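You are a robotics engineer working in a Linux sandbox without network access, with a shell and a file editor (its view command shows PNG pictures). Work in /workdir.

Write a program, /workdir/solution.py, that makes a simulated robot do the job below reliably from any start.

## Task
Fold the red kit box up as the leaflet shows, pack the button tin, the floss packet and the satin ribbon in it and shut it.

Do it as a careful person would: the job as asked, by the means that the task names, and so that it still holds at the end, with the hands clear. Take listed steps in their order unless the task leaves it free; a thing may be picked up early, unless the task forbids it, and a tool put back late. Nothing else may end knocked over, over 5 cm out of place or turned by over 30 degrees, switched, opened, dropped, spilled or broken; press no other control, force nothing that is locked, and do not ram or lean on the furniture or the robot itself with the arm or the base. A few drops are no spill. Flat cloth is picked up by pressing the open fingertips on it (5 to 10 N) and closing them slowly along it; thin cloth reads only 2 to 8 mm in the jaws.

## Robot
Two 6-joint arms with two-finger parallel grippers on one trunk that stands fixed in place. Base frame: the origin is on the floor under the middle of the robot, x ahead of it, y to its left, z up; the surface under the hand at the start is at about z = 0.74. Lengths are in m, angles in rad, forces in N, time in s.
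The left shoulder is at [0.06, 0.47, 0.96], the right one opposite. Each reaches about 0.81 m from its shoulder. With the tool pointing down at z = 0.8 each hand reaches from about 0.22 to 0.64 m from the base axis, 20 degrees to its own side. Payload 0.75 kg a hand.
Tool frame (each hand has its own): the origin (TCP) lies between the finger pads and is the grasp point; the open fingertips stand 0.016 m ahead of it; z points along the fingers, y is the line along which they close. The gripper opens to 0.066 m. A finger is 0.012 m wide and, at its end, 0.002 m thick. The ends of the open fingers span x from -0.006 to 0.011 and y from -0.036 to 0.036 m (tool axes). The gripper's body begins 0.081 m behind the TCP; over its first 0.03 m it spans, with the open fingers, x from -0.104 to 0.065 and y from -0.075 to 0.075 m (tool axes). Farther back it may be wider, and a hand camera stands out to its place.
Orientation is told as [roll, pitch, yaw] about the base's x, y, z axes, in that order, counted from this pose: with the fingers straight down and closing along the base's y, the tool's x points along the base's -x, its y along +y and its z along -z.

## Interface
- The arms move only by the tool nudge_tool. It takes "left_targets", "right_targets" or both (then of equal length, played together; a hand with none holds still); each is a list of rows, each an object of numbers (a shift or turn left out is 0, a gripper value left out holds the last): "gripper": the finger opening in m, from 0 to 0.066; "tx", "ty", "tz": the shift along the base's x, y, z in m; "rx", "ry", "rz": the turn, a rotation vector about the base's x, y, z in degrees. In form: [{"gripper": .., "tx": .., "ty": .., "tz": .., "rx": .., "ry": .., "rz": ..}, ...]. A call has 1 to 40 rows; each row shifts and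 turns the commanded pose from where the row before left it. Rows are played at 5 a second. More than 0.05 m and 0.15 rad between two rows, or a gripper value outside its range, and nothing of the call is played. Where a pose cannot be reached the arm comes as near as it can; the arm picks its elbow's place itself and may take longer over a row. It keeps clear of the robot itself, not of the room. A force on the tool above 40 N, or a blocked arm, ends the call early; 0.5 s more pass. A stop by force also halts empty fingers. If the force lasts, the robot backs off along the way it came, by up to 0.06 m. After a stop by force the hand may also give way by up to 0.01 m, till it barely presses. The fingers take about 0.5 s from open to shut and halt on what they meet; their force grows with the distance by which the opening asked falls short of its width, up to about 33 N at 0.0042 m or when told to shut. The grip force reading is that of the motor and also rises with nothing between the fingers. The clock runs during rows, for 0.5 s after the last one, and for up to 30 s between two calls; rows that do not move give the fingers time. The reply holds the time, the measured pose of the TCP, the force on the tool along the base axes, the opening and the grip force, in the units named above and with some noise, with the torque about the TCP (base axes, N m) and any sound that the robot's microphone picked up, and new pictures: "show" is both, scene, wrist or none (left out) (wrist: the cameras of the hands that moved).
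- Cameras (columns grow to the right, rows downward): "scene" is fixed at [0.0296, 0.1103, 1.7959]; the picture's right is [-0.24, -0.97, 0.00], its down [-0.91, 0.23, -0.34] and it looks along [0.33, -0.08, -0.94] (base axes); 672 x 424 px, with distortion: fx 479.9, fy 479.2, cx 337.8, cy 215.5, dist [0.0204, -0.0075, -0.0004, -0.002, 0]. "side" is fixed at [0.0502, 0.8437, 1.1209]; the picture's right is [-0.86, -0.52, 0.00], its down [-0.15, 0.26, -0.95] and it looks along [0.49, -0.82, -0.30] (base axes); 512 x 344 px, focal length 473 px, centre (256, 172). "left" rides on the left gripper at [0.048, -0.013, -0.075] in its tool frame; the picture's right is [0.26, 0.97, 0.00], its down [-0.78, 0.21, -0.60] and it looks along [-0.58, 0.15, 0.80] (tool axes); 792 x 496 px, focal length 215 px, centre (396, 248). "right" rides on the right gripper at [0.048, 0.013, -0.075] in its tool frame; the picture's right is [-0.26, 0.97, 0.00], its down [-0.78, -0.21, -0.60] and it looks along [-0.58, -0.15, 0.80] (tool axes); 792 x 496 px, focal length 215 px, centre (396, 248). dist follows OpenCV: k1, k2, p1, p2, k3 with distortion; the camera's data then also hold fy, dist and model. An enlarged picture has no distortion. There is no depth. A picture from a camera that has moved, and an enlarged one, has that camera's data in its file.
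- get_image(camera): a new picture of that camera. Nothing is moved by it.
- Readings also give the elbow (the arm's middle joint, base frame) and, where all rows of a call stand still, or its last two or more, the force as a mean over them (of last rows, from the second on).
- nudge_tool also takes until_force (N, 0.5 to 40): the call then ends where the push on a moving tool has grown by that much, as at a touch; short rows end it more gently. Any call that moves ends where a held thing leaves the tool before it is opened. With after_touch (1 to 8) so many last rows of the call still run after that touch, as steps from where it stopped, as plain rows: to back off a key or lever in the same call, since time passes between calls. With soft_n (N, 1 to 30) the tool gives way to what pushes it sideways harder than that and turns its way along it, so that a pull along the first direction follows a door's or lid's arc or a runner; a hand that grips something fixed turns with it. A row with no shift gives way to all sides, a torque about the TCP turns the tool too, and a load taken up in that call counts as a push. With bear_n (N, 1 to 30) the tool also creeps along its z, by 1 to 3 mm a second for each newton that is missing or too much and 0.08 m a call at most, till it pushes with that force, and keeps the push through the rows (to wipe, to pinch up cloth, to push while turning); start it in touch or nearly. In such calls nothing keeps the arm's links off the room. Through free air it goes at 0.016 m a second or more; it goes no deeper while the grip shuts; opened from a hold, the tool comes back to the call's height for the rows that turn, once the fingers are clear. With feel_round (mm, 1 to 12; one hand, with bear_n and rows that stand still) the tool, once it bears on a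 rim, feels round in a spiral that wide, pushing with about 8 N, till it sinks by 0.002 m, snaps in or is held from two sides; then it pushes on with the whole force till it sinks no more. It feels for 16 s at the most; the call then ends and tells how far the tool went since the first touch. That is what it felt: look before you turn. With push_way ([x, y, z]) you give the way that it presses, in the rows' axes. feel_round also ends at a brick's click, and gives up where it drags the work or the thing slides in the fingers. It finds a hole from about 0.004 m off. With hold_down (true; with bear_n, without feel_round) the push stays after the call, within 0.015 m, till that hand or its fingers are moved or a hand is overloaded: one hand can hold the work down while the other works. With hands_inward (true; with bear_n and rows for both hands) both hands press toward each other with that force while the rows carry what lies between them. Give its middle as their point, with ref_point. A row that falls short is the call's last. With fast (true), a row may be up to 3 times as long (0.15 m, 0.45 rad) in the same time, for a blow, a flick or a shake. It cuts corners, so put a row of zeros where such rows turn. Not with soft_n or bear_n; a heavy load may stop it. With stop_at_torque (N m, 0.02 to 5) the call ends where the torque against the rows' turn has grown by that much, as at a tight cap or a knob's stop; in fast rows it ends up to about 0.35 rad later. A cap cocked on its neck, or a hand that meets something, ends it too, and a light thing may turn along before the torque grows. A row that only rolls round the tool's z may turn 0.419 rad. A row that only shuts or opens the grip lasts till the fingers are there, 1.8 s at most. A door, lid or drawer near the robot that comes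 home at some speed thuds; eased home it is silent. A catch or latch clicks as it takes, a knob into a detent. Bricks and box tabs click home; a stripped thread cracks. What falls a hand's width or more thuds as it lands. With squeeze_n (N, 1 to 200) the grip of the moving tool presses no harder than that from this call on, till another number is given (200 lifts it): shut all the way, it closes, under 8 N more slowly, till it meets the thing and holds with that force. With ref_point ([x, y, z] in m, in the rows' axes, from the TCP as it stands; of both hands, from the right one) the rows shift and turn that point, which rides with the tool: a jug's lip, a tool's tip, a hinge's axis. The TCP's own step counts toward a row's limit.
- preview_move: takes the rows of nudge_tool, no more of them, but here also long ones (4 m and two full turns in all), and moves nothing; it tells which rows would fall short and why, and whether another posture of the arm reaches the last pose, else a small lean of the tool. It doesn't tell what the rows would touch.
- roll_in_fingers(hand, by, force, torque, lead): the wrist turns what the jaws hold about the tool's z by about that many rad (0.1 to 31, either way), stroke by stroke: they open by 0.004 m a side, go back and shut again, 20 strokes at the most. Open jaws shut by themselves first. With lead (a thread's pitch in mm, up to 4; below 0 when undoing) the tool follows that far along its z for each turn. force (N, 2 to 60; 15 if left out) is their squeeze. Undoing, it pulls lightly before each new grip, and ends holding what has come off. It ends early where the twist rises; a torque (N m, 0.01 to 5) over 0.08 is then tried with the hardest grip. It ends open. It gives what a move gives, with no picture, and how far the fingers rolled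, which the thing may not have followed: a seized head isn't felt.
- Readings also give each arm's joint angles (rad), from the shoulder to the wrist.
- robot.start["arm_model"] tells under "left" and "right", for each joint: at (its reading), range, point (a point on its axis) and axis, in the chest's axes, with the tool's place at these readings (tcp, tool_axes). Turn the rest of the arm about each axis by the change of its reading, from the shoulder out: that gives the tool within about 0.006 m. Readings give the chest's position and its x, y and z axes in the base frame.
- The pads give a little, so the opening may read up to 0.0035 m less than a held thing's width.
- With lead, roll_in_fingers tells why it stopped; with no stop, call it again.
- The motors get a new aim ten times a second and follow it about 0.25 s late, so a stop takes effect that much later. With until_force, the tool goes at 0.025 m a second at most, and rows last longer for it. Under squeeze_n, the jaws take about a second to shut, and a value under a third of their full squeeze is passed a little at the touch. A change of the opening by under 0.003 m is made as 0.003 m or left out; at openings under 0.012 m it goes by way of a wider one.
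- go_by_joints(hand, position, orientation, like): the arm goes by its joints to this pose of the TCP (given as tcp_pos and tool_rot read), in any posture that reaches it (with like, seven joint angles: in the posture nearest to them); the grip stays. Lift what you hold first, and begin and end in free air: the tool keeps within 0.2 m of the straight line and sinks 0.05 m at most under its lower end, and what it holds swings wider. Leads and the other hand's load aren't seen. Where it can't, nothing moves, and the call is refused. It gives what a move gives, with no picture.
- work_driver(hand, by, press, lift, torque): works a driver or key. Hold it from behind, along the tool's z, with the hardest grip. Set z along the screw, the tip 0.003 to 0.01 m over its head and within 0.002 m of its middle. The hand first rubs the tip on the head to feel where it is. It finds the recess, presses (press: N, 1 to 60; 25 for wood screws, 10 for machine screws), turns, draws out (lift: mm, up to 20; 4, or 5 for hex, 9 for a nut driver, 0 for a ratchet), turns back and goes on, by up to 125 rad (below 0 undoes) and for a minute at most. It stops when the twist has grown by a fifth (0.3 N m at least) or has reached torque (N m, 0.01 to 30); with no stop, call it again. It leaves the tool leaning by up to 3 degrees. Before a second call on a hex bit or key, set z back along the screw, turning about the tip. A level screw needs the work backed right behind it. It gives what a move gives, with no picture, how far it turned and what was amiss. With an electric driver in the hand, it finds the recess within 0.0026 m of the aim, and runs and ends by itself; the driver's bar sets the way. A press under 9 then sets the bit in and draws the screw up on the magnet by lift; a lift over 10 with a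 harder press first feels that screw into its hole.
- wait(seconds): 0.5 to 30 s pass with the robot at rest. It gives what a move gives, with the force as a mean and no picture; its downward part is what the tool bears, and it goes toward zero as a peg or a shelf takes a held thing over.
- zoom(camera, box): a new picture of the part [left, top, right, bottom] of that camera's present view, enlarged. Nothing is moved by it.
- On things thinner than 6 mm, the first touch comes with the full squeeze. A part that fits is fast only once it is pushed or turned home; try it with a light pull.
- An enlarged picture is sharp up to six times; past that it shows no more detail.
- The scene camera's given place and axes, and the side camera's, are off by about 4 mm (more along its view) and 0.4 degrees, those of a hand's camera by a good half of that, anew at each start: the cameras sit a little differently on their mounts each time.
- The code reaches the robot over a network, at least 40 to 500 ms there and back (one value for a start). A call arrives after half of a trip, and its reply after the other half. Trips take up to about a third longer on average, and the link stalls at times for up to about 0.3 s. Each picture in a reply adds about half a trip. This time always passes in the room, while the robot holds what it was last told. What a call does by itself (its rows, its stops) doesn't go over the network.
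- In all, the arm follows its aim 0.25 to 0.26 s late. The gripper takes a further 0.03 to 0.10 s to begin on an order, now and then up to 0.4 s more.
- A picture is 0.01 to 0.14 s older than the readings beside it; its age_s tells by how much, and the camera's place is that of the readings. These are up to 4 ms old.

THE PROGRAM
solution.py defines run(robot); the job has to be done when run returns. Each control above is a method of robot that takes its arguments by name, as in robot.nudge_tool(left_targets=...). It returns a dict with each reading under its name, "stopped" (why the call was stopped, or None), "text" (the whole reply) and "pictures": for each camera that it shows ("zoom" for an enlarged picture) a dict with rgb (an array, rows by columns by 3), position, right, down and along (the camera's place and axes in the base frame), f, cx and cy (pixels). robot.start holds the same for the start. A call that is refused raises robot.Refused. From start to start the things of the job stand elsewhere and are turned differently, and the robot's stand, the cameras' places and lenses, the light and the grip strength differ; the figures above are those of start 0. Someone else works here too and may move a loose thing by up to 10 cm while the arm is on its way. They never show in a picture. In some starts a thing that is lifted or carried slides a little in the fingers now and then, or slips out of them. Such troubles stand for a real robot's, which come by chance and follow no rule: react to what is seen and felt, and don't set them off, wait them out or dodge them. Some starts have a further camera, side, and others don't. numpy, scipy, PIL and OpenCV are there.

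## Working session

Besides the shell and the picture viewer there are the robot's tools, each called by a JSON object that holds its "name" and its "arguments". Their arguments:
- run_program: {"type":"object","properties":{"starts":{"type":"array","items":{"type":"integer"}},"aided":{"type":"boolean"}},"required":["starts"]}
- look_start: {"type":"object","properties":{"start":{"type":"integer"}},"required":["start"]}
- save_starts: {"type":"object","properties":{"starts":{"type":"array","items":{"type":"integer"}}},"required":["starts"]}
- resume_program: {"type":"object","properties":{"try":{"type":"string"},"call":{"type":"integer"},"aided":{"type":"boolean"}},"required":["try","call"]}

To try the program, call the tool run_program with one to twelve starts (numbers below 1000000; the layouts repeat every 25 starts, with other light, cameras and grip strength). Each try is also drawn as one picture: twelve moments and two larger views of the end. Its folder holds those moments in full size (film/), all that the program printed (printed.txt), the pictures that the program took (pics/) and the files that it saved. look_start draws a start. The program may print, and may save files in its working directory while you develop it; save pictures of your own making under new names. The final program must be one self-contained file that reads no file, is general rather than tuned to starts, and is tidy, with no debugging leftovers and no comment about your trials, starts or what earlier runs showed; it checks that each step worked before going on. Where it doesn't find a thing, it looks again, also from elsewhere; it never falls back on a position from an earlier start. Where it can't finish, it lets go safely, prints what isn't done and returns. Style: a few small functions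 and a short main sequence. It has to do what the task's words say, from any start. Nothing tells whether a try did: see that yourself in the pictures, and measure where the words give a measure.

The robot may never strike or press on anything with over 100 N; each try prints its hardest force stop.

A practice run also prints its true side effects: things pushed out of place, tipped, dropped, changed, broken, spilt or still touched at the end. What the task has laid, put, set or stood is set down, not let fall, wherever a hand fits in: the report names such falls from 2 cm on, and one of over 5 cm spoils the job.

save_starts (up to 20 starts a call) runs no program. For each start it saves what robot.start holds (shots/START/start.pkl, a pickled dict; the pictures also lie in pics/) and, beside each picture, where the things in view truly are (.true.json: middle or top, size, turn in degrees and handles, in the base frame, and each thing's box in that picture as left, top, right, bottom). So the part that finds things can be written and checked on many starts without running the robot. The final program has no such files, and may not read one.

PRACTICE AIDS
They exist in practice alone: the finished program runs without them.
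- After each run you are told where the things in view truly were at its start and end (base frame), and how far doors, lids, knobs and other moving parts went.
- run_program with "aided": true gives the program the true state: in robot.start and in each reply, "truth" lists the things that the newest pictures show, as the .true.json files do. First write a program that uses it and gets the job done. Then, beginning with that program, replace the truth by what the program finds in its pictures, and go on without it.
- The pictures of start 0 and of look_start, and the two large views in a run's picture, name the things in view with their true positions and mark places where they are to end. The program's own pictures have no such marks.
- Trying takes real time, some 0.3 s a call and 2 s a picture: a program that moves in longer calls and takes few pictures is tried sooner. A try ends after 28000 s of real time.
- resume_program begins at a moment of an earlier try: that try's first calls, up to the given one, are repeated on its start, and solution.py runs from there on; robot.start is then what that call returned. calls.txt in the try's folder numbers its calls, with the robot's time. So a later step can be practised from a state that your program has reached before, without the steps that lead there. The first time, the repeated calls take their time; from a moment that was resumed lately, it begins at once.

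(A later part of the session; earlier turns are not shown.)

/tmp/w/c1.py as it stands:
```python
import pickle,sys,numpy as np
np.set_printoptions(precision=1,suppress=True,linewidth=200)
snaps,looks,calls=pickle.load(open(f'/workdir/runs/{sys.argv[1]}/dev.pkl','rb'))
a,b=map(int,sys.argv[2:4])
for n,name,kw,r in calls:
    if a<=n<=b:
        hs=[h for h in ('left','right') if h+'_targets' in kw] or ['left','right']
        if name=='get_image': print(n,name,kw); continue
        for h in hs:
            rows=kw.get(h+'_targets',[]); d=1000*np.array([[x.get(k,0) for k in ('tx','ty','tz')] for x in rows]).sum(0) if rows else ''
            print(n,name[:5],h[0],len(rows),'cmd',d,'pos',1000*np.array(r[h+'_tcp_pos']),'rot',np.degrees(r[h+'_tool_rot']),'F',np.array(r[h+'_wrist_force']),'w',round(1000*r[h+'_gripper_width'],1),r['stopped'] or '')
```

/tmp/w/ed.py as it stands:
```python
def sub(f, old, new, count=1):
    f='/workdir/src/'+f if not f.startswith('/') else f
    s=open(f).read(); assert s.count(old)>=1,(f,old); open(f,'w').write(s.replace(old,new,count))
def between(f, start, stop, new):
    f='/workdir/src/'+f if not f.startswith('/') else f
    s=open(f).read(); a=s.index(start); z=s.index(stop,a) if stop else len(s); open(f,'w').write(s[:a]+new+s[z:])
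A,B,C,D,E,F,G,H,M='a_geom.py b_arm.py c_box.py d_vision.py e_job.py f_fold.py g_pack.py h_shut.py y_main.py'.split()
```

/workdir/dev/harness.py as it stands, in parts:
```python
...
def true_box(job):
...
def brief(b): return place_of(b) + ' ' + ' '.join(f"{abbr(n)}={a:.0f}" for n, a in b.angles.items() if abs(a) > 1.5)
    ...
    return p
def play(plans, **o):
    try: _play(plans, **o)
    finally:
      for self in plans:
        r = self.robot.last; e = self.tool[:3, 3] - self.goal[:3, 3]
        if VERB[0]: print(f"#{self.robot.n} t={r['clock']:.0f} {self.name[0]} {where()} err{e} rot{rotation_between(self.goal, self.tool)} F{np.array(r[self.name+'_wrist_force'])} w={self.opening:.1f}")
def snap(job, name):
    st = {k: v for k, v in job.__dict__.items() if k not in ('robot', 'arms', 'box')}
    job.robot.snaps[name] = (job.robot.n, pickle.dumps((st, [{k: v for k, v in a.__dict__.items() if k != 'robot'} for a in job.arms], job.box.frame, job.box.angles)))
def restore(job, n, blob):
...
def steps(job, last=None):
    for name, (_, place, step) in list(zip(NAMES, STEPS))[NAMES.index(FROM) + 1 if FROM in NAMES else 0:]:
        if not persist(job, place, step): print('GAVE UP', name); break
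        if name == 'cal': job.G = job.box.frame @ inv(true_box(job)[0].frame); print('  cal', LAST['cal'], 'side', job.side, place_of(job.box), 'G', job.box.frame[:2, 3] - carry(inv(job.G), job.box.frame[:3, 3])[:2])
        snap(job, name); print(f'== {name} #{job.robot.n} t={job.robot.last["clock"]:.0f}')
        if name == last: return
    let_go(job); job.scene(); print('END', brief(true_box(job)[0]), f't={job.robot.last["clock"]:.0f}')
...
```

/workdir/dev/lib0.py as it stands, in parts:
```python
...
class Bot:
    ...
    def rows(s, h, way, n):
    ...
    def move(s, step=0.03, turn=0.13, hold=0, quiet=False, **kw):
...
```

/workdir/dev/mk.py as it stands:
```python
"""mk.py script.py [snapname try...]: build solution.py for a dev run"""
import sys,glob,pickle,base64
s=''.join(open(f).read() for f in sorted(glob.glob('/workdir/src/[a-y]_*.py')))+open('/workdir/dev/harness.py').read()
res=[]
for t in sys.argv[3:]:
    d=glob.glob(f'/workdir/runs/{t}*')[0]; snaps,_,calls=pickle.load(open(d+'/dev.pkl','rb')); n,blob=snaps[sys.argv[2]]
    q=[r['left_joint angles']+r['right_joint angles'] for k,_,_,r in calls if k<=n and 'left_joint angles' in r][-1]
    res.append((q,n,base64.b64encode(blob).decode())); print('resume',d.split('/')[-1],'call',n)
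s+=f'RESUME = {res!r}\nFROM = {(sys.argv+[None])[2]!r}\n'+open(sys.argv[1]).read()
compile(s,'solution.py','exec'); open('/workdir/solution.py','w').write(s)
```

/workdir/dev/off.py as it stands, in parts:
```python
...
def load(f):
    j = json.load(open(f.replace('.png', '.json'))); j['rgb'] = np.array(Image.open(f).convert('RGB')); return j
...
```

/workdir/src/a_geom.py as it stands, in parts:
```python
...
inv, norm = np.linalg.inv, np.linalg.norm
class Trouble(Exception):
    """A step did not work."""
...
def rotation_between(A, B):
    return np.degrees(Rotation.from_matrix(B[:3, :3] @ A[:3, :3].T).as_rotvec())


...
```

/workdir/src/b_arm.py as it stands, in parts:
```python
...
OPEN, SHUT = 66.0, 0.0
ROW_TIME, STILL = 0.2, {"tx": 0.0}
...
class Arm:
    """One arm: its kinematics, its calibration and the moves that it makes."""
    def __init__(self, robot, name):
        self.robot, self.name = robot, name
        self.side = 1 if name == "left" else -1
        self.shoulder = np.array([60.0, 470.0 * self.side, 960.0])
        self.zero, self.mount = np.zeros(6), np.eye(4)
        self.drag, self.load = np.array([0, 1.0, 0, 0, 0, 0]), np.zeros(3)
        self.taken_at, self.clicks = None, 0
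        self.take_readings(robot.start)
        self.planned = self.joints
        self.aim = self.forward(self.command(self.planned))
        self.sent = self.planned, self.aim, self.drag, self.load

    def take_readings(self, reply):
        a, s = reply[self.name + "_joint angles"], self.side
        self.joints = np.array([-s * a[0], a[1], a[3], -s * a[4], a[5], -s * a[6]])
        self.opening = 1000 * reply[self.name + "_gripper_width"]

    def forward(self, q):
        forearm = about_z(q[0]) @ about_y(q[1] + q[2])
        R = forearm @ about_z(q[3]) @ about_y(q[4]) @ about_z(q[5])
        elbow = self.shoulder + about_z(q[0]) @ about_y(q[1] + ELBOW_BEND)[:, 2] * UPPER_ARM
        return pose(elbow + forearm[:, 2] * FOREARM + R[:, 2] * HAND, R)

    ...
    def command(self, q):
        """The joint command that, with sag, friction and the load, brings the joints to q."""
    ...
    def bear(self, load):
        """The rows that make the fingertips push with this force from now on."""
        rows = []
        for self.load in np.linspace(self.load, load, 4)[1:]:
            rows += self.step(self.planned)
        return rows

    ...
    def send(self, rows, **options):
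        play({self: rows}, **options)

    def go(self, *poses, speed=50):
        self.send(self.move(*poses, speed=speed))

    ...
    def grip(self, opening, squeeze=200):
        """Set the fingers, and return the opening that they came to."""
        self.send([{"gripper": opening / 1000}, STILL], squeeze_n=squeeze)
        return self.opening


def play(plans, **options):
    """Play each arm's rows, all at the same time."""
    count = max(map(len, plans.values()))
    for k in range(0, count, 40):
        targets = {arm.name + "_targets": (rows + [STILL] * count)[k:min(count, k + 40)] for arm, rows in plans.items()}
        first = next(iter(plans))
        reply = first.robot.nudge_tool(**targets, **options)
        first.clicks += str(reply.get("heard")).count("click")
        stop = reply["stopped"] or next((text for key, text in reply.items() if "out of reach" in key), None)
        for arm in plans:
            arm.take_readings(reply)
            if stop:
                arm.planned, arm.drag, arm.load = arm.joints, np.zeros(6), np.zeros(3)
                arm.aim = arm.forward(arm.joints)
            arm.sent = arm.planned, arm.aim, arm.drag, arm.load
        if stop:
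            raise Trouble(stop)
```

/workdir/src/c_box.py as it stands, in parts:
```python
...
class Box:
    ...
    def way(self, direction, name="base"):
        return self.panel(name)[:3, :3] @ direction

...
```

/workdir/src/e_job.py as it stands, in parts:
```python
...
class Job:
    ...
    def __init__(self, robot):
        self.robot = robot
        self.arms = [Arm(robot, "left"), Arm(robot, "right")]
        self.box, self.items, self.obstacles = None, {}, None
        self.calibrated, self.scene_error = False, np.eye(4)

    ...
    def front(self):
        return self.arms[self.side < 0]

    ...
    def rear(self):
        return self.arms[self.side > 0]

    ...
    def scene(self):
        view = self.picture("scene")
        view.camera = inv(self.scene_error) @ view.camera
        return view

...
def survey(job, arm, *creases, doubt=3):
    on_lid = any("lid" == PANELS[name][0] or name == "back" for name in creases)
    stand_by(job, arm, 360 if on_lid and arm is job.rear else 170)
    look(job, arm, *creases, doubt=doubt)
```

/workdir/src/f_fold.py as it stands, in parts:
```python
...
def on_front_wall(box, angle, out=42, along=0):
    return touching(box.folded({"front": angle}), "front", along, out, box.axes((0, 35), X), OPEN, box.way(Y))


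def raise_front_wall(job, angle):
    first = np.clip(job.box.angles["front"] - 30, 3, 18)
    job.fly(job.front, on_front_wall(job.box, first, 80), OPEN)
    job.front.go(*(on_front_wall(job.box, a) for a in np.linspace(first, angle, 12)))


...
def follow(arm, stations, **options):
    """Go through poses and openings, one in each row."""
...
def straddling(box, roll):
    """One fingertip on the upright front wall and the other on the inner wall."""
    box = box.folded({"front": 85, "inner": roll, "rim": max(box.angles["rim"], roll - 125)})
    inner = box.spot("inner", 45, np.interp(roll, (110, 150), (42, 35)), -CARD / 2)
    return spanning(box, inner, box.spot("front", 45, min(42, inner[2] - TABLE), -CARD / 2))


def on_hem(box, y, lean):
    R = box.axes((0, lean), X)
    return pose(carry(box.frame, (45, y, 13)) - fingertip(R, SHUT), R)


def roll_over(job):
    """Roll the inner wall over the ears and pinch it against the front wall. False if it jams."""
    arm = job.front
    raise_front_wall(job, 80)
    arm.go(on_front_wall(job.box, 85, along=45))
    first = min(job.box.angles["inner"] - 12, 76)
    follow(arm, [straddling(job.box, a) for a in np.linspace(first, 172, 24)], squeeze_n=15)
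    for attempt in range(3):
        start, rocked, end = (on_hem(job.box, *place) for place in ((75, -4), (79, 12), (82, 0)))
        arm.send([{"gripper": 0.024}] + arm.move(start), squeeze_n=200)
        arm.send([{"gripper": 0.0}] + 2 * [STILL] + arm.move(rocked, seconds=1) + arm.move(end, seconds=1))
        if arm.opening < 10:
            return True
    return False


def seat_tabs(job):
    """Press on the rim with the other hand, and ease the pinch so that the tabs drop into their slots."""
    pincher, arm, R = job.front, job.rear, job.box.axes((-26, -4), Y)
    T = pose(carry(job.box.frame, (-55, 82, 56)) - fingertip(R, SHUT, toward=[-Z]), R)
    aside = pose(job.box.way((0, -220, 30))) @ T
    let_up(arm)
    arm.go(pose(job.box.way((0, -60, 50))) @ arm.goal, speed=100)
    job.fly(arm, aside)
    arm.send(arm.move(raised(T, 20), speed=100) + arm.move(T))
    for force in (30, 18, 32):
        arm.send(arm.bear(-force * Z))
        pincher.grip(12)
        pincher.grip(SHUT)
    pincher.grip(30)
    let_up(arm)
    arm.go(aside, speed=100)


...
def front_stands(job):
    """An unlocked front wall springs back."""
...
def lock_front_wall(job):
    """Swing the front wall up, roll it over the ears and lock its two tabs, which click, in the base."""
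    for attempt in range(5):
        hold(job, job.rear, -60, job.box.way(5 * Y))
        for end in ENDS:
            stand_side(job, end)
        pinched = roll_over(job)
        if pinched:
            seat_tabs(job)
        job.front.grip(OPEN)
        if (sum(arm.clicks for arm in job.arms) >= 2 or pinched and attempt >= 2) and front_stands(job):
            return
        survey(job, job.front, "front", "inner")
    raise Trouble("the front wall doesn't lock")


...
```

```bash
cd /workdir; for x in "055_start4 190 196" "056_start26 229 237" "056_start31 185 191" "057_start29 189 197" "060_start21 186 196"; do echo "== $x"; python3 /tmp/w/c1.py $x | cut -c1-190; done; grep -n "held thing" runs/056_start26/printed.txt runs/056_start31/printed.txt | cut -c1-200;  sed -n 195,275p runs/059_start21/calls.txt | tr '\n' ';'
```

```text
== 055_start4 190 196
190 nudge l 26 cmd [ 75.1 136.6 -18.9] pos [399.5 114.  785.4] rot [-33.9  -0.7  -0.5] F [ 1.4 -1.3  3.3] w 65.8 
191 nudge l 11 cmd [ -1.8 -77.6  32.2] pos [399.5  47.4 810.2] rot [-33.9  -1.   -0.6] F [-5.8  8.6  2.5] w 65.8 
192 nudge l 7 cmd [50.5  0.2  2. ] pos [443.9  42.7 809.9] rot [-33.5  -0.7  -0.6] F [-9.7  7.4  3.3] w 66.0 
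193 nudge l 30 cmd [ -2.7   3.8 -34. ] pos [448.2  51.8 777.9] rot [ 5.  -1.4 -0.2] F [-3.3  4.5  3.2] w 14.3 stopped in row 30 (left hand): the held thing left the tool; the commanded pose 
194 nudge l 2 cmd [0. 0. 0.] pos [449.7  50.2 777.4] rot [ 4.5 -1.9 -0.2] F [ 8.1 -9.8 -0.5] w 26.0 
195 nudge l 5 cmd [ 4.  -9.  50.7] pos [451.4  46.9 812.2] rot [ 4.  -2.   0.1] F [-0.5  0.2 -5. ] w 26.2 
196 nudge l 22 cmd [-181.5  430.5  157.2] pos [274.2 465.4 998.8] rot [ -0.5 -14.6  -0.2] F [ 5.  -1.8  2.6] w 66.0 
== 056_start26 229 237
229 nudge l 12 cmd [ 2.4 -1.8 11.9] pos [335.4 -14.9 799.2] rot [ 1.5 23.5 94.3] F [ 6.8 -8.4 -3.6] w 66.0 
230 nudge l 26 cmd [ 85.7 141.5 -19.6] pos [418.5 120.1 794.4] rot [-37.    0.    4.9] F [ 0.9 -1.4  1.8] w 66.0 
231 nudge l 12 cmd [ -5.7 -80.5  35.1] pos [414.3  49.9 823.2] rot [-37.2   0.9   4.3] F [-6.3  7.2  1.2] w 66.0 
232 nudge l 7 cmd [49.6 -0.4  3.3] pos [457.3  44.7 824.7] rot [-37.7   1.2   4.3] F [-8.8  7.1  2.6] w 66.0 
233 nudge l 30 cmd [-14.9  -1.8 -41.9] pos [446.2  35.9 788.2] rot [-1.9  0.3  1.8] F [-9.   6.2  0.5] w 48.4 
234 nudge l 5 cmd [-1.  -8.2 -8.7] pos [449.3  44.2 786. ] rot [-0.4  0.6  2.1] F [-3.4  3.1 -0.4] w 22.0 stopped in row 2 (left hand): the held thing left the tool; the commanded pose is no
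235 nudge l 2 cmd [0. 0. 0.] pos [450.   44.8 786.1] rot [-0.3  0.4  2.1] F [-5.7  7.  -0.6] w 34.3 
236 nudge l 5 cmd [ 3.6 -8.4 51.2] pos [452.7  39.2 822.6] rot [-1.4 -0.2  2. ] F [-0.6  0.7 -4. ] w 34.1 
237 nudge l 22 cmd [-176.   425.2  153.9] pos [ 279.8  456.5 1005. ] rot [ -5.7 -16.5   3.6] F [ 4.6 -2.   2.7] w 66.0 
== 056_start31 185 191
185 nudge r 26 cmd [  75.9 -133.9  -16.4] pos [ 395.8 -109.2  788.9] rot [34.7  1.5 -1.5] F [1.4 1.4 3.2] w 66.0 
186 nudge r 11 cmd [-2.5 76.8 30.6] pos [396.2 -43.  812.8] rot [34.4  1.7 -1.6] F [-5.9 -8.5  2.4] w 66.0 
187 nudge r 7 cmd [50.4 -0.2  2. ] pos [439.  -38.1 811.1] rot [34.   2.  -1.3] F [-10.5  -8.    2. ] w 66.0 
188 nudge r 29 cmd [ -4.2  -5.3 -35.2] pos [441.9 -49.8 808. ] rot [43.   2.  -1.1] F [-3.1 -3.3  0. ] w 52.5 stopped in row 4 (right hand): the held thing left the tool; the commanded pose 
189 nudge r 2 cmd [0. 0. 0.] pos [442.3 -50.7 807.2] rot [42.6  2.  -1.3] F [-0.1 -1.8  0.6] w 64.4 
190 nudge r 5 cmd [  5.  -18.   36.4] pos [444.9 -63.3 836.7] rot [43.7  1.1 -1.2] F [ 7.   6.  -3.9] w 64.4 
191 nudge r 20 cmd [-179.5 -404.3  140.6] pos [ 272.  -465.9  997.1] rot [  1.1 -13.3  -1.7] F [4.6 1.  2. ] w 64.4 
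== 057_start29 189 197
189 nudge l 12 cmd [ 2.7 -2.7 11.7] pos [330.4  -3.8 789. ] rot [-0.8 19.5 89.1] F [ 6.9 -8.7 -3.7] w 66.0 
190 nudge l 26 cmd [ 75.5 135.2 -15. ] pos [403.4 124.7 790.2] rot [-33.8  -0.4  -0.5] F [ 1.4 -0.6  2.6] w 66.0 
191 nudge l 11 cmd [ -2.6 -77.2  28.3] pos [400.6  58.3 810.4] rot [-33.8  -0.4  -0.7] F [-6.6  7.5  1. ] w 66.0 
192 nudge l 7 cmd [50.4  0.   1.8] pos [446.7  52.4 811.1] rot [-33.7  -0.4  -0.9] F [-9.   8.2  1.2] w 66.0 
193 nudge l 31 cmd [ -2.6   3.5 -33.8] pos [449.3  47.3 787.6] rot [ 2.  -2.7 -0.8] F [-5.6  3.7  3.9] w 46.8 
194 nudge l 5 cmd [-0.6 -7.9 -8.6] pos [449.7  53.7 771. ] rot [ 4.8 -1.6 -0.5] F [ 4.9 -6.5  0.3] w 22.4 stopped in row 5 (left hand): the held thing left the tool; the commanded pose is no
195 nudge l 2 cmd [0. 0. 0.] pos [449.8  53.4 771. ] rot [ 4.7 -1.6 -0.5] F [-1.4  1.1  0.4] w 34.2 
196 nudge l 5 cmd [ 4.2 -9.2 50.6] pos [453.6  48.7 806.5] rot [ 4.2 -2.4 -0.4] F [-0.7  1.  -5.5] w 34.4 
197 nudge l 22 cmd [-182.7  429.4  164.5] pos [274.1 468.7 997.8] rot [ -0.5 -14.5   0.2] F [ 3.5 -1.5  3.9] w 66.0 
== 060_start21 186 196
186 nudge l 11 cmd [ -1.  -73.7  23.4] pos [395.2  58.  811.9] rot [-34.1   2.1   0. ] F [-5.1  7.3  1.4] w 66.0 
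187 nudge l 7 cmd [50.4  1.6  1.7] pos [439.4  54.9 810.9] rot [-33.9   2.1  -0.1] F [-8.8  7.   2.2] w 66.0 
188 nudge l 31 cmd [ -1.5   9.5 -33.9] pos [445.9  67.6 786.4] rot [5.2 0.2 1.8] F [-10.4  12.9   8. ] w 13.5 
189 nudge l 5 cmd [-0.4 -7.9 -8.6] pos [445.   63.2 771.6] rot [6.6 0.5 1.8] F [-6.7  8.9  3.5] w 22.8 
190 nudge l 17 cmd [-0.   7.9 -0.8] pos [447.5  71.  769.8] rot [1.8 0.5 1.6] F [-8.1 10.8  2.7] w 5.4 
191 nudge r 8 cmd [22.6  8.3 60.6] pos [391.8 -88.9 775.7] rot [ -1.8  27.5 -93.5] F [ 5.9  4.  -5.2] w 0.0 
192 nudge r 6 cmd [ -0.6 -61.7  48.3] pos [ 391.1 -147.   827.9] rot [ -1.6  27.8 -93.3] F [ 6.2  4.6 -3.8] w 0.0 
193 nudge r 37 cmd [-67.5  -3.3   5.4] pos [ 330.  -152.7  845.5] rot [-26.5  -5.   88.9] F [1.5 0.4 3.1] w 0.0 
194 nudge r 18 cmd [ -3.3 220.6 -24. ] pos [327.2  66.9 816.2] rot [-26.6  -5.4  88.9] F [ 2.2 -0.5  2.9] w 0.0 
195 nudge r 3 cmd [-14.1 -23.9 -58.9] pos [326.2  65.8 811.8] rot [-26.4  -4.9  88.9] F [-0.3 -6.8 29.2] w 0.0 
196 nudge l 2 cmd [0. 0. 0.] pos [443.7  64.2 769.8] rot [1.7 0.4 1.4] F [ 1.5 -0.3  2. ] w 12.3 
runs/056_start26/printed.txt:46:  #234 !! stopped in row 2 (left hand): the held thing left the tool; the commanded pose is now the measured one  roll_over<lock_front_wall<steps
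runs/056_start26/printed.txt:47:Trouble: stopped in row 2 (left hand): the held thing left the tool; the commanded pose is now the measured one
runs/056_start31/printed.txt:35:  #188 !! stopped in row 4 (right hand): the held thing left the tool; the commanded pose is now the measured one  follow<roll_over<lock_front_wall
runs/056_start31/printed.txt:36:Trouble: stopped in row 4 (right hand): the held thing left the tool; the commanded pose is now the measured one
195 558.1 s nudge_tool;196 564.0 s nudge_tool;197 568.4 s nudge_tool;198 568.6 s get_image;199 569.1 s get_image;200 575.7 s nudge_tool;201 577.8 s nudge_tool;202 581.2 s nudge_tool;203 584.3 s nudge_tool;204 587.5 s nudge_tool;205 590.6 s nudge_tool;206 596.4 s nudge_tool;207 599.3 s nudge_tool;208 601.4 s nudge_tool;209 608.1 s nudge_tool;210 609.4 s nudge_tool;211 611.2 s nudge_tool;212 613.5 s nudge_tool;213 615.3 s nudge_tool;214 616.6 s nudge_tool;215 621.0 s nudge_tool;216 623.3 s nudge_tool;217 624.6 s nudge_tool;218 626.4 s nudge_tool;219 632.3 s nudge_tool;220 636.9 s nudge_tool;221 637.1 s get_image;222 637.6 s get_image;223 642.5 s nudge_tool;224 646.0 s nudge_tool;225 649.6 s nudge_tool;226 652.1 s nudge_tool;227 655.1 s nudge_tool;228 658.0 s nudge_tool;229 658.2 s get_image;230 658.8 s get_image;231 663.5 s nudge_tool;232 665.7 s nudge_tool;233 669.0 s nudge_tool;234 672.2 s nudge_tool;235 675.3 s nudge_tool;236 678.5 s nudge_tool;237 684.3 s nudge_tool;238 687.3 s nudge_tool;239 689.4 s nudge_tool;240 696.6 s nudge_tool;241 698.0 s nudge_tool;242 699.7 s nudge_tool;243 704.9 s nudge_tool;244 707.2 s nudge_tool;245 708.5 s nudge_tool;246 710.3 s nudge_tool;247 716.2 s nudge_tool;248 721.1 s nudge_tool;249 721.4 s get_image;250 721.9 s get_image;251 726.6 s nudge_tool;252 730.2 s nudge_tool;253 733.5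 s nudge_tool;254 736.0 s nudge_tool;255 739.0 s nudge_tool;256 742.0 s nudge_tool;257 742.2 s get_image;258 742.7 s get_image;259 747.4 s nudge_tool;260 749.6 s nudge_tool;261 752.9 s nudge_tool;262 756.1 s nudge_tool;263 759.2 s nudge_tool;264 762.4 s nudge_tool;265 768.1 s nudge_tool;266 771.1 s nudge_tool;267 773.2 s nudge_tool;268 780.0 s nudge_tool;269 781.2 s nudge_tool;270 782.9 s nudge_tool;271 788.1 s nudge_tool;272 790.4 s nudge_tool;273 791.7 s nudge_tool;274 793.5 s nudge_tool;275 799.4 s nudge_tool;
```

```bash
cd /workdir; cat > /tmp/w/oor.py <<'EOF'
import pickle,glob
for f in sorted(glob.glob('/workdir/runs/0[456]*/dev.pkl')):
    try: snaps,looks,calls=pickle.load(open(f,'rb'))
    except Exception as e: continue
    for n,name,kw,r in calls:
        ks=[k for k in r if 'reach' in k]
        if ks: print(f.split('/')[-2],n,{k:r[k] for k in ks},r['stopped'])
EOF
python3 /tmp/w/oor.py | cut -c1-400; cat src/a_geom.py | head -40; cat src/c_box.py; python3 - <<'EOF'
import pickle
snaps,looks,calls=pickle.load(open('/workdir/runs/056_start26/dev.pkl','rb'))
for n,name,kw,r in calls:
    if n==234: print(r['text'])
EOF
```

```text
050_start0 232 {'right hand out of reach, approached as far as the arm can': "row 11 (row 11: the arm would meet the robot's body; short by 0.007 m and 0.0 rad)"} None
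050_start0 249 {'right hand out of reach, approached as far as the arm can': "row 11 (row 11: the arm would meet the robot's body; short by 0.004 m and 0.0 rad)"} None
050_start0 266 {'right hand out of reach, approached as far as the arm can': "row 11 (row 11: the arm would meet the robot's body; short by 0.006 m and 0.0 rad)"} None
"""Fold the red kit box, pack the tin, the floss and the ribbon, and shut it.

Lengths are in mm and angles in degrees, except joint angles (rad).
"""
from contextlib import suppress
from functools import partial
from itertools import product

import cv2
import numpy as np
from scipy.optimize import least_squares
from scipy.spatial.transform import Rotation

TABLE = 740.0
X, Y, Z = np.eye(3)
inv, norm = np.linalg.inv, np.linalg.norm


class Trouble(Exception):
    """A step did not work."""


# ---------------------------------------------------------------- geometry

def unit(v):
    return np.asarray(v, float) / norm(v)


def pose(p=(0, 0, 0), R=np.eye(3)):
    T = np.eye(4)
    T[:3, :3], T[:3, 3] = R, p
    return T


def carry(T, points):
    return np.asarray(points) @ T[:3, :3].T + T[:3, 3]


def twist(x):
    """Pose from a shift and a rotation vector in degrees."""

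# ----------------------------------------------------------------- the box
# Box axes: x toward the far side, y toward the front wall, z up, origin in the
# middle of the base. With the lid on the left, that frame is a mirror image.

CARD = 1.6
ENDS = {"far": 1, "near": -1}


def mirrored(outline):
    return [(-x, y) for x, y in reversed(outline)]


def both_halves(outline):
    return outline + mirrored(outline)


def box_panels():
    """name: (parent, direction away from the crease, place of the crease, flat outline)"""
    panels = {
        "base": (None, Y, 0, both_halves([(81, -84.6), (81, 84.6)])),
        "front": ("base", Y, 84.6, both_halves([(81.7, 84.6), (81.7, 136.6)])),
        "rim": ("front", Y, 136.6, both_halves([(78.5, 136.6), (78.5, 141.5)])),
        "inner": ("rim", Y, 141.5, both_halves([(78.5, 141.5), (75.4, 191.5), (62.4, 191.5),
                                                (59.8, 193.6), (29, 193.6), (26.5, 191.5)])),
        "back": ("base", -Y, 84.6, both_halves([(80.8, -136.4), (80.8, -84.6)])),
        "lid": ("back", -Y, 136.4, both_halves([(77.6, -298.5), (77.6, -136.4)])),
        "flap": ("lid", -Y, 298.5, both_halves([(61.3, -343.3), (73.5, -298.5)])),
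    }
    side = [(81, -82.2), (133, -82.2), (133, 82.2), (81, 82.2)]
    front_ear = [(131.3, 82.2), (131.3, 122.5), (121, 141.8), (83.4, 141.8), (83.4, 82.2)]
    back_ear = [(83.5, -82.2), (83.5, -138.9), (121.4, -138.9), (131.3, -119.5), (131.3, -82.2)]
    wing = [(77.6, -294.3), (122.3, -276.3), (122.3, -190.7), (113.3, -173.2), (104, -158.9),
            (95, -149.2), (85.5, -143), (77.6, -141.5)]
    for end, out, shape in (("far", X, list), ("near", -X, mirrored)):
        panels[end + " side"] = ("base", out, 81, shape(side))
        panels[end + " front ear"] = (end + " side", Y, 82.2, shape(front_ear))
        panels[end + " back ear"] = (end + " side", -Y, 82.2, shape(back_ear))
        panels[end + " wing"] = ("lid", out, 77.6, shape(wing))
    return panels


PANELS = box_panels()
SLOT = [(26.3, 78), (26.3, 82), (63.3, 82), (63.3, 78)]
SLOTS = [SLOT, mirrored(SLOT)]


class Box:
    """Where the box lies, and how far each crease is folded; the inner wall's angle includes the rim's."""

    def __init__(self, frame, angles=None):
        self.frame = frame
        self.angles = dict(angles or dict.fromkeys(PANELS, 0.0))

    @property
    def yaw(self):
        return np.degrees(np.arctan2(self.frame[1, 0], self.frame[0, 0]))

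    def folded(self, angles):
        return Box(self.frame, {**self.angles, **angles})

    def panel(self, name):
        """The transform from the flat blank to where this panel is now."""
        parent, out, crease, _ = PANELS[name]
        if parent is None:
            return self.frame
        angle = self.angles[name] - (self.angles["rim"] if name == "inner" else 0)
        return self.panel(parent) @ turn(np.cross(out, Z), angle, out * crease)

    def spot(self, name, along, out, above=0.0):
        """A place on a panel: along its crease, out from it, and above its inner face's plane."""
        _, direction, crease, _ = PANELS[name]
        sideways = abs(np.cross(direction, Z))
        return carry(self.panel(name), sideways * along + direction * (crease + out) + Z * above)

    def way(self, direction, name="base"):
        return self.panel(name)[:3, :3] @ direction

    def slope(self, name):
        """How steeply a panel rises from its crease."""
        return np.degrees(np.arcsin(self.way(PANELS[name][1], name)[2]))

    @property
    def top(self):
        """The height of the highest corner over the table."""
        return max(carry(self.panel(name), np.pad(panel[3], ((0, 0), (0, 1))))[:, 2].max()
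                   for name, panel in PANELS.items()) - TABLE

    def axes(self, lean, bulge):
        """Tool axes with the wrist leaning by so many degrees toward the box's x and y."""
        return tool_axes(self.way([*np.tan(np.radians(lean)), 1]), self.way(bulge))


def lying_at(x, y, yaw, hand_side):
    """Frame of a box whose front wall faces the left (+1) or the right (-1) arm."""
    return pose((x, y, TABLE + CARD / 2), about_z(np.radians(yaw)) @ np.diag([1, hand_side, 1]))

clock: 704.8
left_tcp_pos: [0.4493, 0.0442, 0.786]
left_tool_rot: [-0.007, 0.01, 0.037]
left_wrist_force: [-3.4, 3.1, -0.4]
left_wrist_torque: [-0.09, -0.04, 0.09]
left_gripper_width: 0.022
left_grip_force: 0.6
left_joint angles: [0.826, 1.028, 0.0, 0.808, 0.014, 1.309, 0.859]
left_elbow: [0.255, 0.2589, 1.0639]
right_tcp_pos: [0.4008, -0.0991, 0.7578]
right_tool_rot: [0.016, 0.499, -1.558]
right_wrist_force: [0.4, -0.6, 2.1]
right_wrist_torque: [-0.04, 0.05, -0.04]
right_gripper_width: 0.0
right_grip_force: 22.9
right_joint angles: [0.682, 0.681, 0.0, 1.724, 0.794, 0.539, 1.592]
right_elbow: [0.2422, -0.322, 1.1549]
left joints allow a turn about the tool's z of: [3.84, -2.094]
chest position: [-0.0002, 0.0, 0.9601]
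chest axes: [[1.0, 0.0, 0.0001], [0.0, 1.0, 0.0], [-0.0001, 0.0, 1.0]]
stopped in row 2 (left hand): the held thing left the tool; the commanded pose is now the measured one
```

```bash
cd /workdir; cat src/d_vision.py; sed -n 40,70p src/a_geom.py
```

```text
# ------------------------------------------------------------------ vision

class View:
    """A picture with its camera."""

    def __init__(self, picture):
        self.rgb = picture["rgb"]
        U, _, V = np.linalg.svd(np.array([picture["right"], picture["down"], picture["along"]]).T)
        self.camera = pose(1000 * np.array(picture["position"]), U @ V)
        self.focal = np.array([picture["f"], picture.get("fy", picture["f"])])
        self.centre = np.array([picture["cx"], picture["cy"]]) - 0.5
        self.dist = picture.get("dist", [0] * 5)
        self.log = np.log(cv2.GaussianBlur(self.rgb.astype("f"), (0, 0), 0.7) + 6)
        self.redness = self.log @ np.float32([1, -1.5, 0.5])
        dark = (self.log[..., 0] < np.log(120)) & (self.log[..., 0] - self.log[..., 2] < 0.55)
        item = self.log[..., 1:].max(axis=-1) - self.log[..., 0] > 0.3
        self.votes = np.where(dark | item, 0, np.where(self.redness > 0.45, 1, -1)).astype("f")

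    def project(self, points, camera=None):
        p = carry(inv(self.camera if camera is None else camera), points)
        x, y = np.moveaxis(p[..., :2] / np.maximum(p[..., 2:], 1), -1, 0)
        k1, k2, p1, p2, k3 = self.dist
        r = np.minimum(x * x + y * y, 2)
        s = 1 + r * (k1 + r * (k2 + r * k3))
        bent = [x * s + 2 * p1 * x * y + p2 * (r + 2 * x * x), y * s + p1 * (r + 2 * y * y) + 2 * p2 * x * y]
        return np.stack(bent, -1) * self.focal + self.centre

    def through(self, pixels):
        """Points on the lines of sight of these pixels."""
        rays = np.insert((pixels - self.centre) / self.focal, 2, 1, axis=-1)
        return carry(self.camera, 100 * rays)

    def shows(self, pixels):
        return np.all((pixels > 1) & (pixels < np.array(self.rgb.shape[1::-1]) - 2), axis=-1)


def sample(image, pixels):
    return cv2.remap(image, pixels.astype("f"), None, cv2.INTER_LINEAR, borderMode=cv2.BORDER_REPLICATE)


def outline_samples(spacing=3.0):
    """Points along all panels' edges: the panel's number, the point, the outward normal."""
    found = []
    for number, (name, (_, _, _, outline)) in enumerate(PANELS.items()):
        for corners, sign in [(outline, 1)] + [(slot[::-1], -1) for slot in SLOTS if name == "base"]:
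            corners = np.c_[corners, np.zeros(len(corners))]
            for a, b in zip(corners, np.roll(corners, -1, 0)):
                count = int(norm(b - a) / spacing)
                normal = sign * np.cross(unit(b - a), Z)
                found += [(number, a + (b - a) * (k + 0.5) / count, normal) for k in range(count)]
    return [np.array(column) for column in zip(*found)]


def blank_map():
    """The flat blank at two pixels a millimetre: each panel's number, and -1 beside it."""
    chart = np.full((1600, 1600), -1, np.int16)
    shapes = [(panel[3], number) for number, panel in enumerate(PANELS.values())] + [(s, -1) for s in SLOTS]
    for corners, number in shapes:
        cv2.fillPoly(chart, [np.int32(np.round(2 * np.array(corners) + 800))], number)
    return chart


EDGE_PANEL, EDGE_POINT, EDGE_NORMAL = outline_samples()
BLANK = blank_map()


def first_hit(frames, eye, points):
    """The panel that each ray from the eye through a point meets first (-1: none), and how far off."""
    panel, depth = np.full(len(points), -1), np.full(len(points), np.inf)
    for number, frame in enumerate(inv(frames)):
        start, ray = carry(frame, eye), (points - eye) @ frame[:3, :3].T
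        t = -start[2] / (ray[:, 2] + 1e-9)
        column, row = np.clip(2 * (start + t[:, None] * ray)[:, :2] + 800.5, 0, 1599).astype(int).T
        hit = (BLANK[row, column] == number) & (t > 0) & (t < depth)
        panel[hit], depth[hit] = number, t[hit]
    return panel, depth


def panel_frames(box):
    return np.array([box.panel(name) for name in PANELS])


def placed(frames, points, which=slice(None)):
    T = frames[EDGE_PANEL[which]]
    return np.einsum("nij,nj->ni", T[:, :3, :3], points) + T[:, :3, 3]


def visible_edges(view, camera, box):
    """The edge samples that should show: indices, flat points, pixels, normals, card behind them."""
    frames, eye = panel_frames(box), camera[:3, 3]
    middle, faces = placed(frames, EDGE_POINT), frames[EDGE_PANEL, :3, 2]
    facing = np.sum(faces * (eye - middle), axis=1) / norm(eye - middle, axis=1)
    flat = EDGE_POINT + np.sign(facing)[:, None] * Z * CARD / 2
    pixels = view.project(placed(frames, flat), camera)
    along = view.project(placed(frames, flat + np.cross(Z, EDGE_NORMAL)), camera) - pixels
    outward = view.project(placed(frames, flat + EDGE_NORMAL), camera) - pixels
    normals = along[:, ::-1] * [1, -1] / (norm(along, axis=1)[:, None] + 1e-9)
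    normals *= np.sign(np.sum(normals * outward, axis=1))[:, None]
    hidden = first_hit(frames, eye, placed(frames, EDGE_POINT - EDGE_NORMAL))[1] < 0.99
    behind = first_hit(frames, eye, placed(frames, EDGE_POINT + 3 * EDGE_NORMAL))[0]
    alike = (behind >= 0) & (abs(np.sum(faces * frames[behind, :3, 2], axis=1)) > 0.9)
    ahead = carry(inv(camera), middle)[:, 2] > 20
    which = np.flatnonzero(ahead & view.shows(pixels) & ~hidden & ~alike)
    return which, flat[which], pixels[which], normals[which], behind[which] >= 0


def edge_offsets(view, pixels, normals, on_card, reach):
    """How far along each normal the picture has the card's edge; NaN where it has none."""
    steps = np.arange(-reach - 2, reach + 2.1, 0.5)
    line = pixels[:, None] + steps[None, :, None] * normals[:, None]
    red, light = sample(view.redness, line), sample(view.log[..., 0], line)
    votes = sample(view.votes, line) * view.shows(line)
    inner, outer = votes[:, :-8], votes[:, 8:]
    reddening, dimming = red[:, 3:-5] - red[:, 5:-3], light[:, 3:-5] - light[:, 5:-3]
    border = (inner > 0.5) & (outer < -0.5) & (red[:, :-8] - red[:, 8:] > 0.3)
    fold = (np.maximum(inner, outer) > 0.5) & (np.minimum(abs(inner), abs(outer)) > 0.3)
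    slope = np.where(on_card[:, None], fold * (np.hypot(reddening, dimming) - 0.03), border * reddening)
    steps, index = steps[4:-4], np.arange(len(pixels))
    best = np.argmax(slope * np.exp(-0.5 * (steps / reach) ** 2), axis=1)
    around = np.arange(-2, 3)
    weight = np.maximum(slope[index[:, None], np.clip(best[:, None] + around, 0, len(steps) - 1)], 0) ** 2
    offsets = steps[best] + 0.5 * weight @ around / (weight.sum(axis=1) + 1e-9)
    return np.where(slope[index, best] > 0.03, offsets, np.nan)


def fit_edges(view, model, sigma, reaches=(40, 28, 18, 12, 8, 5, 3, 3)):
    """Fit model(x) -> (camera, box) to the picture. Returns x and its covariance."""
    sigma = np.array(sigma, float)
    x, covariance = 0 * sigma, np.diag(sigma ** 2)
    for reach in reaches:
        which, flat, pixels, normals, on_card = visible_edges(view, *model(x))
        if len(which) < 10:
            break
        offsets = edge_offsets(view, pixels, normals, on_card, reach)
        ok = ~np.isnan(offsets)
        slopes = []
        for nudge in 0.01 * np.eye(len(x)):
            camera, box = model(x + nudge)
            moved = view.project(placed(panel_frames(box), flat[ok], which[ok]), camera) - pixels[ok]
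            slopes.append(np.sum(moved * normals[ok], axis=1) / 0.01)
        J, step, scale = np.array(slopes).T, 0 * x, max(0.8, reach / 5)
        for _ in range(8):
            error = offsets[ok] - J @ step
            weight = np.where(on_card[ok], 0.1, 0.25) / (scale ** 2 + error ** 2)
            covariance = inv(J.T @ (weight[:, None] * J) + np.diag(sigma ** -2))
            step = covariance @ (J.T @ (weight * offsets[ok]) - x / sigma ** 2)
        x = x + step
    return x, covariance


PIVOT = pose(90 * Z)


def fit_camera(view, box):
    """Move the view's camera to where the box's outline shows it. Returns the covariance about the pivot."""
    pivot = view.camera @ PIVOT

    def model(x):
        return pivot @ twist(x) @ inv(PIVOT), box

    x, covariance = fit_edges(view, model, [15, 15, 15, 4, 4, 4])
    view.camera = model(x)[0]
    return covariance


def shifted(box, x):
    """The box moved on the table by x, y and a turn."""
    return Box(pose([x[0], x[1], 0]) @ turn(Z, x[2], box.frame[:3, 3]) @ box.frame, box.angles)


def agreement(view, box):
    """The share of the box's outline, where no hand hides it, that the picture confirms."""
    _, _, pixels, normals, on_card = visible_edges(view, view.camera, box)
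    if not len(pixels):
        return 0
    beside = sample(view.votes, np.array([pixels - 4 * normals, pixels + 4 * normals]))
    plain = ~on_card & np.all(abs(beside) > 0.5, axis=0)
    return np.sum(plain & ~np.isnan(edge_offsets(view, pixels, normals, on_card, 3))) / max(20, plain.sum())


def likeness(view, box):
    """How well the picture shows the box in this shape: by its red area and by its edges."""
    _, _, pixels, normals, on_card = visible_edges(view, view.camera, box)
    if not len(pixels):
        return 0
    grid = np.mgrid[:view.rgb.shape[1]:6, :view.rgb.shape[0]:6].reshape(2, -1).T
    columns, rows = grid[first_hit(panel_frames(box), view.camera[:3, 3], view.through(grid))[0] >= 0].T
    found = ~np.isnan(edge_offsets(view, pixels, normals, on_card, 2))
    return 3 * view.votes[rows, columns].sum() + np.sum(found - 0.5 * abs(sample(view.votes, pixels[None])[0]))


def crease_range(name):
    low = -60 if "ear" in name.split() else 0
    return low, {"inner": 184, "front": 97, "back": 97, "lid": 97}.get(name, 116)


def scan(view, box, creases):
    """Try these creases at all angles. Two shapes can look alike, so keep the best one and its best rival."""
    trials = product(*(range(*crease_range(name), 4 * len(creases)) for name in creases))
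    ranked = sorted(trials, key=lambda angles: -likeness(view, box.folded(dict(zip(creases, angles)))))
    rivals = [angles for angles in ranked if norm(np.subtract(angles, ranked[0])) > 14]
    return [box.folded(dict(zip(creases, angles))) for angles in ranked[:1] + rivals[:1]]


def refine(view, box, doubt, creases):
    """Fit the box's place, so far good to `doubt` mm, these creases, and those that still stand loose."""
    loose = [name for name in PANELS if ("side" in name or "ear" in name or name in ("front", "inner"))
             and box.angles["inner"] < 170 and max(box.angles[name], box.angles[PANELS[name][0]]) > 35]
    names = sorted({*creases, *loose})

    def model(x):
        return view.camera, shifted(box, x).folded({name: box.angles[name] + a for name, a in zip(names, x[3:])})

    sigma = [doubt, doubt, doubt / 3] + [8 if name in (*creases, "inner") else 3 for name in names]
    reaches = [reach for reach in (30, 20, 12, 8, 5, 3, 3) if reach <= max(8, 3 * doubt)]
    return model(fit_edges(view, model, sigma, reaches)[0])[1]


# The table as seen from above: rows run along x and columns along y.
MAP_STEP = 2.5
MAP_X, MAP_Y = np.arange(0, 900, MAP_STEP), np.arange(-750, 750, MAP_STEP)
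MAP = np.stack(np.meshgrid(MAP_X, MAP_Y, indexing="ij"), -1)
ON_TABLE = (abs(MAP[..., 1]) < 660) & (MAP[..., 0] > 170)


def level(places, height):
    return np.insert(places, 2, TABLE + height, axis=-1)


def from_above(view, image, height=0.0):
    """A picture laid on a level plane; zero where it shows nothing, or only at a grazing angle."""
    points = level(MAP, height)
    pixels, rays = view.project(points), points - view.camera[:3, 3]
    laid = sample(image, pixels)
    laid[~view.shows(pixels) | (rays @ view.camera[:3, 2] < 20) | (norm(rays, axis=-1) > -2.2 * rays[..., 2])] = 0
    return laid


def find_box(view, shapes):
    """Where on the table one of these shapes lies, or None."""
    votes = cv2.copyMakeBorder(from_above(view, view.votes), 160, 160, 160, 160, cv2.BORDER_CONSTANT)
    trials = []
    for box in shapes:
        places = MAP[:320, :320] - MAP[160, 160] + box.frame[:2, 3]
        hit = first_hit(panel_frames(box), view.camera[:3, 3], level(places, 0).reshape(-1, 3))[0]
        outline = (hit >= 0).reshape(320, 320).astype("f")
        for yaw in np.arange(-70, 71, 2.0):
            template = cv2.warpAffine(outline, cv2.getRotationMatrix2D((160, 160), yaw, 1), (320, 320))
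            _, score, _, (column, row) = cv2.minMaxLoc(cv2.matchTemplate(votes, template, cv2.TM_CCORR))
            shift = np.array([row * MAP_STEP, MAP_Y[0] + column * MAP_STEP]) - box.frame[:2, 3]
            trials.append((score / outline.sum(), shifted(box, [*shift, yaw])))
    score, box = max(trials, key=lambda trial: trial[0])
    return box if score > 0.4 else None


TIN, FLOSS, SPOOL = "button tin", "floss packet", "satin ribbon"
ITEMS = {TIN: (70, 42), FLOSS: (85, 36), SPOOL: (50, 50)}
ITEM_HEIGHT = 18


def bare_table(view):
    """Where the view shows the table's wood."""
    red, green, blue = np.moveaxis(from_above(view, view.log), -1, 0)
    return (red - blue > 0.5) & (red > green) & (from_above(view, view.votes) < 0)


def far_obstacles(view):
    """Where, far out on the table, something larger than the items stands, such as the leaflet."""
    covered = np.uint8(~bare_table(view) & (MAP[..., 0] > 580))
    return MAP[cv2.morphologyEx(covered, cv2.MORPH_OPEN, np.ones((25, 25))) > 0]


def mean_under(image, mask):
    return cv2.filter2D(image, -1, np.float32(mask / mask.sum()))


def ring_mean(image, inner=9, outer=19):
    radius = norm(MAP[:23, :23] - MAP[11, 11], axis=-1)
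    return mean_under(image, (inner <= radius) & (radius <= outer))


def oblong(name, yaw, margin):
    places = (MAP[:51, :51] - MAP[25, 25]) @ about_z(np.radians(yaw))[:2, :2]
    return np.clip(0.5 + np.min(np.array(ITEMS[name]) / 2 + margin - abs(places), axis=-1) / MAP_STEP, 0, 1)


def find_oblong(view, name, height, colour):
    """Find an item by its colour and size. Glare and the fingers count neither for nor against."""
    warm = (view.log[..., 0] - view.log[..., 2] > 0.45) & (view.log[..., 0] > np.log(70))
    top, bottom = (cv2.morphologyEx(from_above(view, np.float32(np.where(colour, 1, -1 * warm)), h),
                                    cv2.MORPH_CLOSE, np.ones((5, 5))) for h in (height, height - ITEM_HEIGHT))
    votes = np.minimum(top, bottom)
    coloured, yaws = np.maximum(votes, 0), np.arange(0, 180, 6)
    scores = np.array([mean_under(votes, oblong(name, yaw, 0))
                       - mean_under(coloured, oblong(name, yaw, 14) - oblong(name, yaw, 6)) for yaw in yaws])
    scores *= ON_TABLE
    if scores.max() < 0.35:
        return None
    turns, rows, columns = good = np.nonzero(scores > scores.max() - 0.05)
    weights = scores[good] - scores.max() + 0.05
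    yaw = np.angle(weights @ np.exp(2j * np.radians(yaws[turns])), deg=True) / 2
    return np.r_[weights @ MAP[rows, columns] / weights.sum(), yaw]


def find_spool(view, height, expected):
    """The ribbon's spool has a yellow label with a white middle and a white rim."""
    red, green, blue = np.moveaxis(from_above(view, view.log, height), -1, 0)
    pale = blue - 0.7 * green
    label, rim = ring_mean(pale), ring_mean(pale, 22.3, 24.6)
    contrast = np.minimum(ring_mean(pale, 0, 4) - label, 2 * (rim - label))
    score = contrast / (np.sqrt(abs(ring_mean(pale ** 2) - label ** 2)) + 0.03)
    score += 0.9 * (norm(MAP - expected[:2], axis=-1) < 20)
    yellow = (ring_mean(red) > np.log(60)) & (ring_mean(green - blue) > 0.15) & (ring_mean(red - green) < 0.55)
    score *= ON_TABLE & yellow
    return np.r_[MAP.reshape(-1, 2)[score.argmax()], 0] if score.max() > 2.3 else None


def find_item(view, name, expected=0 * Z, height=ITEM_HEIGHT):
    """An item's x, y and turn, or None."""
    red, green, blue = np.moveaxis(view.log, -1, 0)
    if name == TIN:
        return find_oblong(view, name, height, (blue - red > 0.25) & (blue - green > 0.18))
    if name == FLOSS:
        return find_oblong(view, name, height, (green - red > 0.25) & (green - blue > 0.25))
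    return find_spool(view, height, expected)
    """Pose from a shift and a rotation vector in degrees."""
    return pose(x[:3], cv2.Rodrigues(np.radians(np.asarray(x[3:6], float)))[0])


def turn(axis, angle, about=(0, 0, 0)):
    T = twist([0, 0, 0, *(angle * unit(axis))])
    return pose(about - T[:3, :3] @ about, T[:3, :3])


def rotation_between(A, B):
    return np.degrees(Rotation.from_matrix(B[:3, :3] @ A[:3, :3].T).as_rotvec())


def blend(A, B, share):
    R = twist([0, 0, 0, *(share * rotation_between(A, B))])[:3, :3] @ A[:3, :3]
    return pose(A[:3, 3] + share * (B[:3, 3] - A[:3, 3]), R)


def way_between(A, B):
    steps = 1 + int(max(norm(B[:3, 3] - A[:3, 3]) / 6, norm(rotation_between(A, B)) / 3))
    return [blend(A, B, (k + 1) / steps) for k in range(steps)]


def raised(T, by):
    return pose(by * Z) @ T
```

```bash
cd /workdir; cat > /tmp/w/e60.py <<'EOF'
exec(open('/tmp/w/ed.py').read())
sub(A,'from contextlib import suppress','from contextlib import contextmanager, suppress')
sub(A,'''    """A step did not work."""
''','''    """A step did not work."""


class Slip(Trouble):
    """The robot has halted because something left the fingers."""
''')
sub(B,'''        self.drag, self.load = np.array([0, 1.0, 0, 0, 0, 0]), np.zeros(3)
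        self.taken_at, self.clicks = None, 0
        self.take_readings(robot.start)
        self.planned = self.joints
        self.aim = self.forward(self.command(self.planned))
        self.sent = self.planned, self.aim, self.drag, self.load
''','''        self.other, self.taken_at, self.clicks = None, None, 0
        self.start_from(robot.start, resting=False)

    def start_from(self, reply, resting):
        """Plan on from the readings. Unless it rests on something, the hand hangs a little below its command."""
        self.take_readings(reply)
        self.planned, self.drag, self.load = self.joints, np.array([0, 1.0, 0, 0, 0, 0]), np.zeros(3)
        self.aim = self.forward(self.joints if resting else self.command(self.joints))
        self.sent = self.planned, self.aim, self.drag, self.load
''')
between(B,'def play(plans',None,'''def play(plans, **options):
    """Play each arm's rows, all at the same time. A stop halts both arms, also the one that had no rows."""
    count, first = max(map(len, plans.values())), next(iter(plans))
    for k in range(0, count, 40):
        targets = {arm.name + "_targets": (rows + [STILL] * count)[k:min(count, k + 40)] for arm, rows in plans.items()}
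        reply = first.robot.nudge_tool(**targets, **options)
        first.clicks += str(reply.get("heard")).count("click")
        stop = reply["stopped"] or next((text for key, text in reply.items() if "out of reach" in key), None)
        if stop:
            for arm in (first, first.other) if reply["stopped"] else plans:
                arm.start_from(reply, resting=arm.load[2] < -5)
            raise Slip(stop) if "left the tool" in stop else Trouble(stop)
        for arm in plans:
            arm.take_readings(reply)
            arm.sent = arm.planned, arm.aim, arm.drag, arm.load
''')
sub(E,'''        self.arms = [Arm(robot, "left"), Arm(robot, "right")]
''','''        self.arms = left, right = [Arm(robot, "left"), Arm(robot, "right")]
        left.other, right.other = right, left
''')
between(F,'def roll_over(job):','def seat_tabs','''@contextmanager
def despite_slip(holder):
    """The card may spring off a fingertip as it snaps in. That halts both arms, so hold the box down again."""
    load = holder.load
    try:
        yield
    except Slip:
        holder.send(holder.bear(load))


def roll_over(job):
    """Roll the inner wall over the ears."""
    arm = job.front
    raise_front_wall(job, 80)
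    arm.go(on_front_wall(job.box, 85, along=45))
    stations = [straddling(job.box, a) for a in np.linspace(min(job.box.angles["inner"] - 12, 76), 172, 24)]
    while stations:
        with despite_slip(job.rear):
            return follow(arm, stations, squeeze_n=15)
        del stations[:2 + np.argmin([norm(rotation_between(T, arm.goal)) for T, _ in stations])]


def pinch_hem(job):
    """Pinch the inner wall against the front wall, low down and with a rocking move. False if it jams."""
    arm = job.front
    start, rocked, end = (on_hem(job.box, *place) for place in ((75, -4), (79, 12), (82, 0)))
    for attempt in range(4):
        with despite_slip(job.rear):
            arm.send([{"gripper": 0.024}] + arm.move(start), squeeze_n=200)
            arm.send([{"gripper": 0.0}] + 2 * [STILL] + arm.move(rocked, seconds=1) + arm.move(end, seconds=1))
            if arm.opening < 10:
                return True
    return False


''')
sub(F,'''        pinched = roll_over(job)
''','''        roll_over(job)
        pinched = pinch_hem(job)
''')
sub('/workdir/dev/harness.py',"if k != 'robot'} for a in job.arms]","if k not in ('robot', 'other')} for a in job.arms]")
EOF
python3 /tmp/w/e60.py; sed -n 176,200p runs/059_start21/calls.txt | tr '\n' ';'
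```

```text
176 501.0 s get_image;177 501.9 s get_image;178 505.6 s nudge_tool;179 508.6 s nudge_tool;180 510.7 s nudge_tool;181 514.2 s nudge_tool;182 517.4 s nudge_tool;183 520.9 s nudge_tool;184 524.1 s nudge_tool;185 530.0 s nudge_tool;186 533.0 s nudge_tool;187 535.1 s nudge_tool;188 542.2 s nudge_tool;189 544.5 s nudge_tool;190 545.9 s nudge_tool;191 547.6 s nudge_tool;192 552.6 s nudge_tool;193 555.0 s nudge_tool;194 556.3 s nudge_tool;195 558.1 s nudge_tool;196 564.0 s nudge_tool;197 568.4 s nudge_tool;198 568.6 s get_image;199 569.1 s get_image;200 575.7 s nudge_tool;
```

```bash
cd /workdir; cat > dev/r61.py <<'EOF'
def script(job):
    r = job.robot
    holding = r.start['right_gripper_width'] < 0.003
    for arm in job.arms: arm.start_from(r.start, resting=holding and arm is job.rear)
    if holding:
        job.scene(); job.box.frame = true_box(job)[0].frame; print(brief(true_box(job)[0]))
        VERB[0] = 1
        job.rear.send(job.rear.bear(job.box.way(5 * Y) - 25 * Z))
        print(pinch_hem(job)); VERB[0] = 0; seat_tabs(job); job.front.grip(OPEN); print(front_stands(job))
    else:
        survey(job, job.front, doubt=8); print(brief(job.box), '|', brief(true_box(job)[0])); VERB[0] = 1; steps(job, 'lock')
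    job.scene(); print(brief(true_box(job)[0]))
EOF
python3 dev/mk.py dev/r61.py front 060_start21
```

```text
resume 060_start21 call 176
```

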